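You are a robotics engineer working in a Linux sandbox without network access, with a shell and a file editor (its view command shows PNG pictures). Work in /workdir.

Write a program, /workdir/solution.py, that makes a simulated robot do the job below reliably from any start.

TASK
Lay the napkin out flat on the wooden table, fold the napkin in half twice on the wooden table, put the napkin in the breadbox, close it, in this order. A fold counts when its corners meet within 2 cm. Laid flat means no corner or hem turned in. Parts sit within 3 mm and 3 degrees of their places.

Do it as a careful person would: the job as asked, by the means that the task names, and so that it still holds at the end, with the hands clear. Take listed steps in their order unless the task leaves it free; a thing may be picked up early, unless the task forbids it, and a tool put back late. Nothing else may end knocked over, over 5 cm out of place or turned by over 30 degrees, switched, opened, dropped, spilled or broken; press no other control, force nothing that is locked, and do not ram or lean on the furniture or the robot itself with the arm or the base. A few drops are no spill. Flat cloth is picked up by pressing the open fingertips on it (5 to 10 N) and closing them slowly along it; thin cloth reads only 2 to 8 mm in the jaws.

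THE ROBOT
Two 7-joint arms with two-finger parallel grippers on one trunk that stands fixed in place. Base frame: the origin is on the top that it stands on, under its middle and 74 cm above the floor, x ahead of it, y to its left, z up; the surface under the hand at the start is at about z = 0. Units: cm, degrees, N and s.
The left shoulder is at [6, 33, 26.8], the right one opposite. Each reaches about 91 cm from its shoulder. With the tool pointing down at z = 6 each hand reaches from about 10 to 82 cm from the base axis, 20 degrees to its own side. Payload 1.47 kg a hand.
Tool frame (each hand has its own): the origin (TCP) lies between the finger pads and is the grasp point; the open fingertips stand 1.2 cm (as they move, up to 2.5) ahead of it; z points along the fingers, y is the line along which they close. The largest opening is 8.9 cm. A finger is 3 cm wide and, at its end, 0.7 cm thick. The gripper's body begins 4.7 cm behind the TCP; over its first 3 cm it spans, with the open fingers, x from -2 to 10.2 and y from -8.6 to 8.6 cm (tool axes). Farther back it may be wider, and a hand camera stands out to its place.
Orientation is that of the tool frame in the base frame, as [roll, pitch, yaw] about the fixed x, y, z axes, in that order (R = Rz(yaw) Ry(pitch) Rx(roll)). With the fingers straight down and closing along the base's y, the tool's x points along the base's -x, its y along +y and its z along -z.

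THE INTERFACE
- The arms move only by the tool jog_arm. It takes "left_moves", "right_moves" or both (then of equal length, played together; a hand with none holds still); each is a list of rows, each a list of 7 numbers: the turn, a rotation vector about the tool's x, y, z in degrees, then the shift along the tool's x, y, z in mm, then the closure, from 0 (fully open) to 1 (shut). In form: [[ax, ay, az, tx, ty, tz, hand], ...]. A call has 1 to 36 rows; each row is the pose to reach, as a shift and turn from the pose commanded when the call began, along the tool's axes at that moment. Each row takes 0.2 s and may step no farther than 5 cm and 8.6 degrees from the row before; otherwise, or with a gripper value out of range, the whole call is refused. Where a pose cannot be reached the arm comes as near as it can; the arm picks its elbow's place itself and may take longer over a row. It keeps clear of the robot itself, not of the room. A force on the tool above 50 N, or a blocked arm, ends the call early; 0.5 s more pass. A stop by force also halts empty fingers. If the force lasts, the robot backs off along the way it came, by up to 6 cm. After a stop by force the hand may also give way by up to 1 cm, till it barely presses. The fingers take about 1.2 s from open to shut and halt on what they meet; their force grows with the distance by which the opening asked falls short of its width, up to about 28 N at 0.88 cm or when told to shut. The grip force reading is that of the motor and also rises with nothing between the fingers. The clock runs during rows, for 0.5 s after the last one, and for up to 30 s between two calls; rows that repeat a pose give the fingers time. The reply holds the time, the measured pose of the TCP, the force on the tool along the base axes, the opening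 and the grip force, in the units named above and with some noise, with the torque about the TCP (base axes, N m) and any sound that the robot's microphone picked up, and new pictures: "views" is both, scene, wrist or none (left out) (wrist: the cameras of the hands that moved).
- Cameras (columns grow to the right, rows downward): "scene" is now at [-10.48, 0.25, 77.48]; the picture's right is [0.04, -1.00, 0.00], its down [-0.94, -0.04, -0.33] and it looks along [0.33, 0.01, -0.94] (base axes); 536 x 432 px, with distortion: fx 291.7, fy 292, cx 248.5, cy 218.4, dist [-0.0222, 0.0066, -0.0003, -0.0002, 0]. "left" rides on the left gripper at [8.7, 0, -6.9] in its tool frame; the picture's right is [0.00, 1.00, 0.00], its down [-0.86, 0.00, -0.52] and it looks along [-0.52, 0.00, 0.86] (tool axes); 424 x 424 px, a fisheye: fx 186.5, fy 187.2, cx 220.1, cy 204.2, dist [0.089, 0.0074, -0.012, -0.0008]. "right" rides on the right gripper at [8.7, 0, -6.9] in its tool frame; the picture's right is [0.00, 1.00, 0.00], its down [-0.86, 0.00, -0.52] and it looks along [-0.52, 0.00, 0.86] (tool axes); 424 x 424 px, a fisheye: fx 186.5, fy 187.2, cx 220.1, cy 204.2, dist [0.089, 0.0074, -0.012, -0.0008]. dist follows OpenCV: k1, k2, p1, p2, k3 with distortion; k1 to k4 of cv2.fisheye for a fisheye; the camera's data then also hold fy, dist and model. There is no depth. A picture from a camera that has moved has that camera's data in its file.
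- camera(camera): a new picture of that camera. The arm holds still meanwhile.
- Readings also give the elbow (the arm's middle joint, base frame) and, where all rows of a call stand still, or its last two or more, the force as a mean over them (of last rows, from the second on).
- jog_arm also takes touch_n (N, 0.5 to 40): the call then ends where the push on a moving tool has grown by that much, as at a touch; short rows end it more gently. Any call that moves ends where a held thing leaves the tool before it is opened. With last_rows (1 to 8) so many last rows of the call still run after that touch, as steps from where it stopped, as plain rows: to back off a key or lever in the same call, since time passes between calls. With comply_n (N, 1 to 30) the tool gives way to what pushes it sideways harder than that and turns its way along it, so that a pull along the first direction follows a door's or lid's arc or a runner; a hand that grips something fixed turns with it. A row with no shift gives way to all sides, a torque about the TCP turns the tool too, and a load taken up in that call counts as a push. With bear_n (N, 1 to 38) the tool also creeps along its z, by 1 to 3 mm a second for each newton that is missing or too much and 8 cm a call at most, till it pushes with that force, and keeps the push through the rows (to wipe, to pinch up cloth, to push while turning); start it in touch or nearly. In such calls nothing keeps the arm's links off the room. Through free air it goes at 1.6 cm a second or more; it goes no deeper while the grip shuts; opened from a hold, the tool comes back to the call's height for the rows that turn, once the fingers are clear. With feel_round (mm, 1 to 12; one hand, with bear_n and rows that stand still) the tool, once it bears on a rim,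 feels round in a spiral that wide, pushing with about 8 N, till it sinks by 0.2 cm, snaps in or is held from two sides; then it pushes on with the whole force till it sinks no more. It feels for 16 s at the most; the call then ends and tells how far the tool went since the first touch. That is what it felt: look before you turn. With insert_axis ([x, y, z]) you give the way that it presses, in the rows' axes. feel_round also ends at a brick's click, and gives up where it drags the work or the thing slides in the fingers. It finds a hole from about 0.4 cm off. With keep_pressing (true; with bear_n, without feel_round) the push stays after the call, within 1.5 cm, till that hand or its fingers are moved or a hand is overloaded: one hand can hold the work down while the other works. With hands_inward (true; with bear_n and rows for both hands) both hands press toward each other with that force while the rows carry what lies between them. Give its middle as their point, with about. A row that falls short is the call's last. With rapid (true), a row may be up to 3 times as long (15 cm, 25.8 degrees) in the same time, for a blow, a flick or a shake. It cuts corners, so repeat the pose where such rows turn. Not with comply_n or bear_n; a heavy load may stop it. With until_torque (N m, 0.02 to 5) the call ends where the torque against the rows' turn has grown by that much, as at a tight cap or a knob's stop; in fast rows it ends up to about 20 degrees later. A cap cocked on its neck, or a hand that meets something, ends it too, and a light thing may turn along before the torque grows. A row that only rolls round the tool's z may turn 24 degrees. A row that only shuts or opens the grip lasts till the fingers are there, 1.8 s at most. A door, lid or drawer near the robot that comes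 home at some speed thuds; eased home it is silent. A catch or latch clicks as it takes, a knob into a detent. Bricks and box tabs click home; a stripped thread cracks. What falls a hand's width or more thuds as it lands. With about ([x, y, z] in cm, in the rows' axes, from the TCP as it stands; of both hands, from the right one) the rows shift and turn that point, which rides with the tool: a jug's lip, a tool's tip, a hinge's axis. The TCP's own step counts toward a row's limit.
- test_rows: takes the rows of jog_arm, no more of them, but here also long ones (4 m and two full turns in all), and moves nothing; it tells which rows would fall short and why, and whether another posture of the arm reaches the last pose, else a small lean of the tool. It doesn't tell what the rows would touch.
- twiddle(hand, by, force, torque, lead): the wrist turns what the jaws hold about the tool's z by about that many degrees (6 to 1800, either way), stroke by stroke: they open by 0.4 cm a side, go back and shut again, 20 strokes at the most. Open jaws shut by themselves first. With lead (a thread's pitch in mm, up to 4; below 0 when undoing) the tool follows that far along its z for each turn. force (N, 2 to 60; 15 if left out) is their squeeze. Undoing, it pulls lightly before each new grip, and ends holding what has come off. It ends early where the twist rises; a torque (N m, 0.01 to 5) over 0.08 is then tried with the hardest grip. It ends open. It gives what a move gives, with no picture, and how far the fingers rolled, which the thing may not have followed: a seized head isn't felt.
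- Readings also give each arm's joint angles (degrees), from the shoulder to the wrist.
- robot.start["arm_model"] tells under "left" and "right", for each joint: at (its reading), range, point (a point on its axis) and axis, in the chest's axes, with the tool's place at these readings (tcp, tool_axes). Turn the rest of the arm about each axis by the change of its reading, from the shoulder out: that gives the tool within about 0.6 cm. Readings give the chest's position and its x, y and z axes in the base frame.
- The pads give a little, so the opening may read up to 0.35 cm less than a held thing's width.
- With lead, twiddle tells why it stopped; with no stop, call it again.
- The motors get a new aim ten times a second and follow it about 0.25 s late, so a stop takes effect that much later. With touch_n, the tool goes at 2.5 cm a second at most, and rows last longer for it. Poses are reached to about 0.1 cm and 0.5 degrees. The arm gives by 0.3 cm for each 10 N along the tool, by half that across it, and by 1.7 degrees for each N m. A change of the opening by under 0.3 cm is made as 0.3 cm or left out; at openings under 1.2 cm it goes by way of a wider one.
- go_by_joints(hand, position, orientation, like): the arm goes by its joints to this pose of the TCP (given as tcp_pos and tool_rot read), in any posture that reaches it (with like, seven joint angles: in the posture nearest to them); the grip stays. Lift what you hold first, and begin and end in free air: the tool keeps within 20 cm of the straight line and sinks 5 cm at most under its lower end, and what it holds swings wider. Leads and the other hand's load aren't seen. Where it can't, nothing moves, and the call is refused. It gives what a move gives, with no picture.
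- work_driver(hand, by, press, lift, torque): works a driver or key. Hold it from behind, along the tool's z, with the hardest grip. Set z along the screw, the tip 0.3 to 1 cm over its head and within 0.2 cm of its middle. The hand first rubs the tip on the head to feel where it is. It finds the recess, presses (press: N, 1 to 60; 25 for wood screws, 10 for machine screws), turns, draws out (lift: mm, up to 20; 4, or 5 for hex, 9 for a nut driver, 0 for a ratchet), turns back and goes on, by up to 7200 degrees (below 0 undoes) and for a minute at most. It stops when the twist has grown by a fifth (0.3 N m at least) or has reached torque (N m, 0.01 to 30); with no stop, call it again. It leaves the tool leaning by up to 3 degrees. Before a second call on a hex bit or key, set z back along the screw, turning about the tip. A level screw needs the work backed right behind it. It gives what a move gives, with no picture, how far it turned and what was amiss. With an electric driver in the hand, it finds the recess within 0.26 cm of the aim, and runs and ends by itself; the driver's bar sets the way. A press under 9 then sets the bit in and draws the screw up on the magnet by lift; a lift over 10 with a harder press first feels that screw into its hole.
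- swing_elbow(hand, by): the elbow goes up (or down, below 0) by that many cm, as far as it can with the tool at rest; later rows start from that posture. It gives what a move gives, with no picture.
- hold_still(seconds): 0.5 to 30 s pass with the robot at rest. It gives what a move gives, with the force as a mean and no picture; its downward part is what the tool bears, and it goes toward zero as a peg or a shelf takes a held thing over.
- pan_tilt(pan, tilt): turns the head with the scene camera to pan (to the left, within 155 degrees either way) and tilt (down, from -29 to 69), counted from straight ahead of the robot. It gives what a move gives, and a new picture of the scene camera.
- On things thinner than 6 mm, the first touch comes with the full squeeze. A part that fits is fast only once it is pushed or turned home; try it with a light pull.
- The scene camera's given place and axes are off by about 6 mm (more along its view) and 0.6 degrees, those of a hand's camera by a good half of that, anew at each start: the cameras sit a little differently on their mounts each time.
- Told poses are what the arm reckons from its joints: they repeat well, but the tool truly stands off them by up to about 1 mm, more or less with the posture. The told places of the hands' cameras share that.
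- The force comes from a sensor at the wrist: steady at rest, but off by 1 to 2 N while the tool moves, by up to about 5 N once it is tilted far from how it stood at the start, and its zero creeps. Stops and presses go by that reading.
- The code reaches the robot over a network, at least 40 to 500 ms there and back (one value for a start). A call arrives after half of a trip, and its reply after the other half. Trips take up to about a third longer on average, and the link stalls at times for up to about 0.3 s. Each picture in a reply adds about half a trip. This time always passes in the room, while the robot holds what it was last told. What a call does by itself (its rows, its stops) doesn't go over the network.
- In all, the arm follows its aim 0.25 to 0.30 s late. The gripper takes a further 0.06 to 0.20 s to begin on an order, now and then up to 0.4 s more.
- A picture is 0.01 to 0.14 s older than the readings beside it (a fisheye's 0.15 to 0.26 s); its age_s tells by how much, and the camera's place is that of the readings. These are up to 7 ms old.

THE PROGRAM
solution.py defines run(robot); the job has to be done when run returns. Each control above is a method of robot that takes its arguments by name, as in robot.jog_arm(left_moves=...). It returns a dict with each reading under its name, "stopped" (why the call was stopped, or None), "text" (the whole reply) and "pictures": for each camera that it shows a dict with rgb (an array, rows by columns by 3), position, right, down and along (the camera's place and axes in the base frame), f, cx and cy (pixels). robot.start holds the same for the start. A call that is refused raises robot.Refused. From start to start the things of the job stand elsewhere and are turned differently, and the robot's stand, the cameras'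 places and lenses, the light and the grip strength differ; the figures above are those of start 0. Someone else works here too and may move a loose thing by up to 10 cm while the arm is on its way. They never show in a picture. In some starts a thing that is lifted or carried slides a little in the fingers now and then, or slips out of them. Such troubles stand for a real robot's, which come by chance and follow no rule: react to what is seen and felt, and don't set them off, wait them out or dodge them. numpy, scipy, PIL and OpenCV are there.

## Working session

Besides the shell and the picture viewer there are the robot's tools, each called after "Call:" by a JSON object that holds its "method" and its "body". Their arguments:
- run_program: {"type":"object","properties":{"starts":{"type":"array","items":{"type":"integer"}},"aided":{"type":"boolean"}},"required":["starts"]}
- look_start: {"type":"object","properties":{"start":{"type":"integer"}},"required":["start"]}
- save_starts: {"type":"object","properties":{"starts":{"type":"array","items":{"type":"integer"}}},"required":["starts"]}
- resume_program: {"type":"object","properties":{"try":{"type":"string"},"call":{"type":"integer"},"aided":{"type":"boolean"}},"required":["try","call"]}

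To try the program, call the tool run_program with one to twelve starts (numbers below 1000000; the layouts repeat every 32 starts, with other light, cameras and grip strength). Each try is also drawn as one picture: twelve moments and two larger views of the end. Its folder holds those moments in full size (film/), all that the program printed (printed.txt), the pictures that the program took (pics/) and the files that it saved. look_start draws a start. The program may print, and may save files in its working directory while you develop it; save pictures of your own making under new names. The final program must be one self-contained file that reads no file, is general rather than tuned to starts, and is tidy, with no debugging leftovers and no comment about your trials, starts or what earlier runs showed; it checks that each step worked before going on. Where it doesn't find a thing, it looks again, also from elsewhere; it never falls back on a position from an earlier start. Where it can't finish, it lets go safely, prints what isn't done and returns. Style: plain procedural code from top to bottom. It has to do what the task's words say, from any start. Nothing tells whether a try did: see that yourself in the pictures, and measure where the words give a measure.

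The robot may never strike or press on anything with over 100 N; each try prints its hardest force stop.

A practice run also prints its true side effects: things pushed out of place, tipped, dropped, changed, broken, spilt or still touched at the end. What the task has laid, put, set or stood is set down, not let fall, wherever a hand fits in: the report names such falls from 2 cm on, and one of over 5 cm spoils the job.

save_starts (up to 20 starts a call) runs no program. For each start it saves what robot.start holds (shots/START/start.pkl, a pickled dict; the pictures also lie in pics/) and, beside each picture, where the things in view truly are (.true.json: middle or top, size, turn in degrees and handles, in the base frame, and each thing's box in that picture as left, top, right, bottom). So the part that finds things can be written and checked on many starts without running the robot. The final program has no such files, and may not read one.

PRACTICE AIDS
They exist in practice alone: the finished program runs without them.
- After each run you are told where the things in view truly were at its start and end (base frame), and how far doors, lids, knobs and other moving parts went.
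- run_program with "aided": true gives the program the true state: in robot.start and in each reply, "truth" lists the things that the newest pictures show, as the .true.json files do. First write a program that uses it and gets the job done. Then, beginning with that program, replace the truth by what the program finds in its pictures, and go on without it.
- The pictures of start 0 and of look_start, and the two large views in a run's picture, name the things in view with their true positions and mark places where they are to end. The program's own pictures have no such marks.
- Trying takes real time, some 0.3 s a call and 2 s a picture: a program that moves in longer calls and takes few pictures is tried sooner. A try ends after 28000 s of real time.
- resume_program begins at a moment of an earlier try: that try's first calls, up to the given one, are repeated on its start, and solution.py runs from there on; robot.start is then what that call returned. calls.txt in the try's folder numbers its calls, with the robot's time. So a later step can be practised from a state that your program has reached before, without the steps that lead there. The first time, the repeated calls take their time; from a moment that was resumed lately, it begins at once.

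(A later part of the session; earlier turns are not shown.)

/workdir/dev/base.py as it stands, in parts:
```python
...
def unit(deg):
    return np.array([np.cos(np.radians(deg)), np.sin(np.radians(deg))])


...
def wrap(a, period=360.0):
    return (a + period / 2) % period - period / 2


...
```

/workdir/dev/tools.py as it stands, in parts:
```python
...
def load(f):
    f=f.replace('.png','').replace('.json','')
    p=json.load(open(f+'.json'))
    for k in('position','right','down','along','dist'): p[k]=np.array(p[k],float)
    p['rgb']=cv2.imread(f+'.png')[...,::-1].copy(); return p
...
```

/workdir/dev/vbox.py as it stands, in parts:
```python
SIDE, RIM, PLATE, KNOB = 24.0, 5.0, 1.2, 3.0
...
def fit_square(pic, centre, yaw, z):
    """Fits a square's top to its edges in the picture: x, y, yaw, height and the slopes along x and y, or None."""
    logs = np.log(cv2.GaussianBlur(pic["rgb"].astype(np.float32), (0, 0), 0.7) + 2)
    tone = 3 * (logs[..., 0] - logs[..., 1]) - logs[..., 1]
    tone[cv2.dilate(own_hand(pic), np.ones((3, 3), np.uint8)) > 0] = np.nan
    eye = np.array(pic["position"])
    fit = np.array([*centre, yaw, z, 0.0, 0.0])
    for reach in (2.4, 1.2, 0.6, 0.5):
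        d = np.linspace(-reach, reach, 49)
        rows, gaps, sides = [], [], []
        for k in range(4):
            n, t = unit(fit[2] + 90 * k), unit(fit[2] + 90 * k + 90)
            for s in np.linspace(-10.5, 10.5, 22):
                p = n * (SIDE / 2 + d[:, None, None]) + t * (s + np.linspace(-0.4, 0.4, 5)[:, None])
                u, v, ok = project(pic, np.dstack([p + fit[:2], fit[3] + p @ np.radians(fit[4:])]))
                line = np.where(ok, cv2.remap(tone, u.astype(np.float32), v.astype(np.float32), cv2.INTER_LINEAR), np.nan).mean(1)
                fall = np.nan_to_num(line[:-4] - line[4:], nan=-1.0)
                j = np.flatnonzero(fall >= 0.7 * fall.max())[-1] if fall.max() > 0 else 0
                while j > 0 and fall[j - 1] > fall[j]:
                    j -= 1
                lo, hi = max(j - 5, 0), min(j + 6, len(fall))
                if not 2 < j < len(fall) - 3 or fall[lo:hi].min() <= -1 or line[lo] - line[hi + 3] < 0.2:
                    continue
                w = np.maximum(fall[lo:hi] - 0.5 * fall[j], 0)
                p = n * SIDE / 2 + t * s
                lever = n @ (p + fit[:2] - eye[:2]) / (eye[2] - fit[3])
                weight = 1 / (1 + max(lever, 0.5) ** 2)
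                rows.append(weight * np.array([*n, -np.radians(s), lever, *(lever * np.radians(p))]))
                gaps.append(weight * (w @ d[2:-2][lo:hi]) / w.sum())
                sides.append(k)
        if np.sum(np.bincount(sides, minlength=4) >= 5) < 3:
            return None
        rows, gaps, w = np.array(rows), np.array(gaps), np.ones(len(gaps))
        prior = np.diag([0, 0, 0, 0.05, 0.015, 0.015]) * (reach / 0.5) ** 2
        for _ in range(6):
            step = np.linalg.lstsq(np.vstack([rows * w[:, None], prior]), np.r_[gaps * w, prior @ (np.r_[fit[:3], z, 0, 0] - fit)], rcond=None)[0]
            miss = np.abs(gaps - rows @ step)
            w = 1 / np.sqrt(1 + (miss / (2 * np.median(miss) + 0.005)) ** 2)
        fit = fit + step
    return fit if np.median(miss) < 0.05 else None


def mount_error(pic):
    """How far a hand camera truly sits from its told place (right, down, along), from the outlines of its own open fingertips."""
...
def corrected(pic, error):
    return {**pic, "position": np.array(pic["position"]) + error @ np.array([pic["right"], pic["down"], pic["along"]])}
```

View /tmp/a.png

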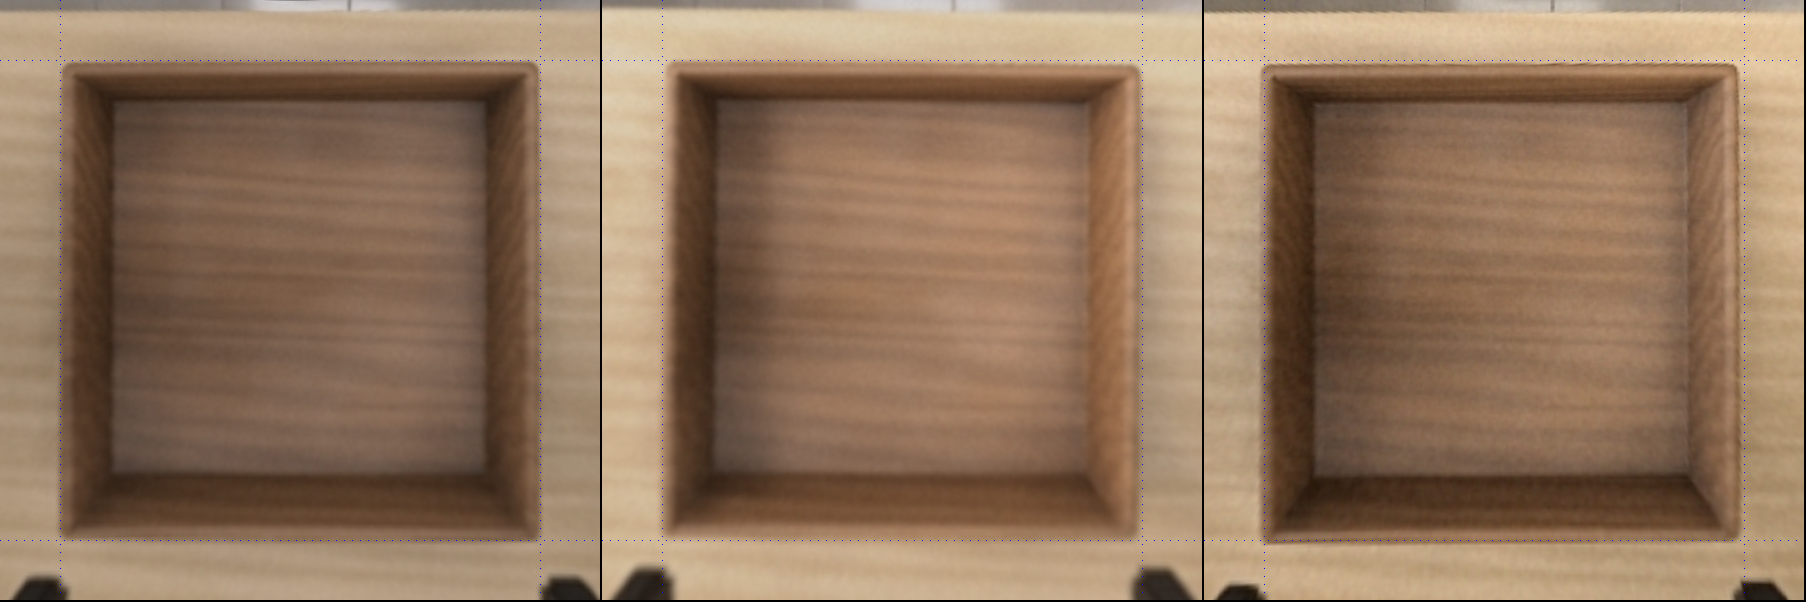

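```bash
cd /workdir/dev; python - <<'EOF'
s=open('vbox.py').read()
old=s[s.index("                fall = np.nan_to_num(line[:-4]"):s.index("                p = n * SIDE / 2 + t * s")]
new='''                lo, hi = np.flatnonzero(np.r_[True, np.isnan(line[:24])])[-1], 24 + np.flatnonzero(np.r_[np.isnan(line[24:]), True])[0]
                if lo > 19 or hi < 30:
                    continue
                rise = line[lo:hi] - line[hi - 3:hi].mean()
                inside = np.flatnonzero(rise > 0.45)
                if len(inside) < 3 or inside[-1] > len(rise) - 5:
                    continue
                j = inside[-1] + np.argmax(rise[inside[-1]:] < 0.3)
                edge = np.interp(0.3, rise[[j, j - 1]], d[lo:hi][[j, j - 1]])
'''
s=s.replace(old,new).replace("gaps.append(weight * (w @ d[2:-2][lo:hi]) / w.sum())","gaps.append(weight * edge)").replace("(2.4, 1.2, 0.6, 0.5)","(2.4, 1.2, 0.8, 0.8)").replace("(reach / 0.5) ** 2","(reach / 0.8) ** 2")
open('vbox.py','w').write(s)
EOF
cat > /tmp/v5.py <<'EOF'
exec(open('/workdir/dev/tools.py').read())
E=[]
tags=(('lid0',0),('box0',0),('box90',0),('box-90',0),('grip',0),('touch',0),('touch',1),('closed',0))
for s in (0,1,4,5,7,9,13,16,22,25,28,29):
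    L=lambda tag,i=0: pickle.load(open(sorted(glob.glob(f'/workdir/runs/013_start{s}/k*_{tag}.pkl'))[i],'rb'))
    e,q=mount_error(L('zone')['pic'])
    row=[]
    for tag,i in tags:
        d=L(tag,i)
        t=d['truth']['breadbox' if 'box' in tag else 'breadbox lid']
        z=5 if 'box' in tag else t['centre'][2]-0.9
        ref=np.array([*t['centre'][:2],wrap(t['yaw'],90),z,0,0])
        f=fit_square(corrected(d['pic'],e),ref[:2]+[0.6,-0.5],ref[2]+2,z+0.2)
        r=np.full(6,np.nan) if f is None else f-ref
        if 'box' in tag:
            c=float(tag[3:]); M=np.array([unit(c),unit(c+90)]); r[:2]=M@r[:2]; r[4:]=M@r[4:]
        row.append(r)
    print(s,row[1].round(2),row[4].round(2),row[5].round(2),row[7].round(2),t['tilt'])
    E.append(row)
E=np.array(E); print(np.nanmedian(E,0).round(2)); print(np.nanstd(E,0).round(2))
EOF
python /tmp/v5.py
```

```text
0 [-0.    0.03 -0.15 -0.02 -0.42 -0.09] [ 0.08  0.08 -0.04  0.11 -0.48 -0.23] [ 0.04  0.12 -0.54  0.11 -0.49 -0.56] [ 0.05 -0.05 -0.38  0.06  1.    0.2 ] 2
1 [-0.01 -0.09 -0.42 -0.07  0.14  0.64] [-0.13  0.04 -0.31  0.04  0.13 -0.11] [-0.11  0.02 -0.16  0.    0.03 -0.09] [-0.08  0.14 -0.02  0.04 -0.27 -0.4 ] 0
4 [ 0.18  0.04  0.11 -0.02  0.06  0.32] [ 0.11  0.11 -0.21  0.06  0.31  0.21] [ 0.06  0.13  0.03  0.03  0.19 -0.37] [ 0.09  0.08  0.15 -0.    0.18  0.16] 0
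5 [ 0.11 -0.11 -0.13 -0.    0.03 -0.21] [ 0.06  0.03 -0.4   0.09  0.17 -0.  ] [nan nan nan nan nan nan] [nan nan nan nan nan nan] 11
7 [-0.1  -0.17 -0.12 -0.06 -0.57  0.31] [-0.19  0.13  0.27  0.06 -0.22 -0.74] [nan nan nan nan nan nan] [nan nan nan nan nan nan] 0
9 [ 0.   -0.02 -0.53 -0.14 -0.36  0.58] [ 0.06 -0.02 -0.44 -0.01 -0.36  0.09] [ 0.05 -0.01 -0.54 -0.04 -0.47  0.11] [ 0.01  0.04 -0.79 -0.1   1.05  0.41] 2
13 [-0.03  0.01 -0.2  -0.08  0.06  0.27] [-0.09  0.08 -0.01  0.06  0.28 -0.2 ] [nan nan nan nan nan nan] [nan nan nan nan nan nan] 0
16 [ 0.04 -0.14 -0.29  0.02 -0.31 -0.23] [nan nan nan nan nan nan] [nan nan nan nan nan nan] [ 0.07 -0.03 -0.25  0.06  1.61 -0.17] 2
22 [0.15 0.01 0.01 0.   0.1  0.18] [ 0.02 -0.01  0.33  0.08  0.36  0.11] [ 0.01 -0.07  0.32  0.06  0.32  0.09] [ 0.18  0.01 -0.28  0.    1.7   0.22] 2
25 [ 0.01  0.13 -0.38 -0.06 -0.04  0.55] [-0.1   0.23 -0.26  0.05 -0.01 -0.02] [nan nan nan nan nan nan] [nan nan nan nan nan nan] 0
28 [-0.08  0.14  0.07 -0.04 -0.49  0.38] [-0.02  0.23  0.02  0.08 -0.18 -0.07] [-0.08  0.25  0.1   0.06 -0.4  -0.26] [-0.04  0.2  -0.1   0.02  1.09  0.25] 2
29 [ 0.01  0.13  0.16  0.   -0.18  0.17] [-0.05  0.12  0.17  0.08 -0.1  -0.19] [-0.04  0.2   0.36  0.05 -0.11 -0.25] [0.04 0.18 0.14 0.01 1.28 0.04] 2
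[[-0.01  0.05 -0.04  0.06  0.11  0.09]
 [ 0.    0.01 -0.14 -0.03 -0.11  0.29]
 [-0.07  0.07 -0.11  0.02  0.44  0.14]
 [-0.01  0.08 -0.02 -0.02  0.38 -0.03]
 [-0.02  0.08 -0.04  0.06 -0.01 -0.07]
 [ 0.01  0.12  0.03  0.05 -0.11 -0.25]
 [ 0.02  0.08 -0.08  0.05  0.24 -0.27]
 [ 0.05  0.06 -0.18  0.01  1.07  0.18]]
[[0.1  0.09 0.33 0.04 0.28 0.33]
 [0.08 0.1  0.21 0.04 0.24 0.28]
 [0.11 0.09 0.23 0.06 0.34 0.28]
 [0.11 0.08 0.21 0.04 0.33 0.18]
 [0.09 0.08 0.25 0.03 0.27 0.24]
 [0.06 0.11 0.34 0.04 0.3  0.23]
 [0.07 0.1  0.21 0.06 0.58 0.11]
 [0.08 0.09 0.29 0.05 0.63 0.24]]
```

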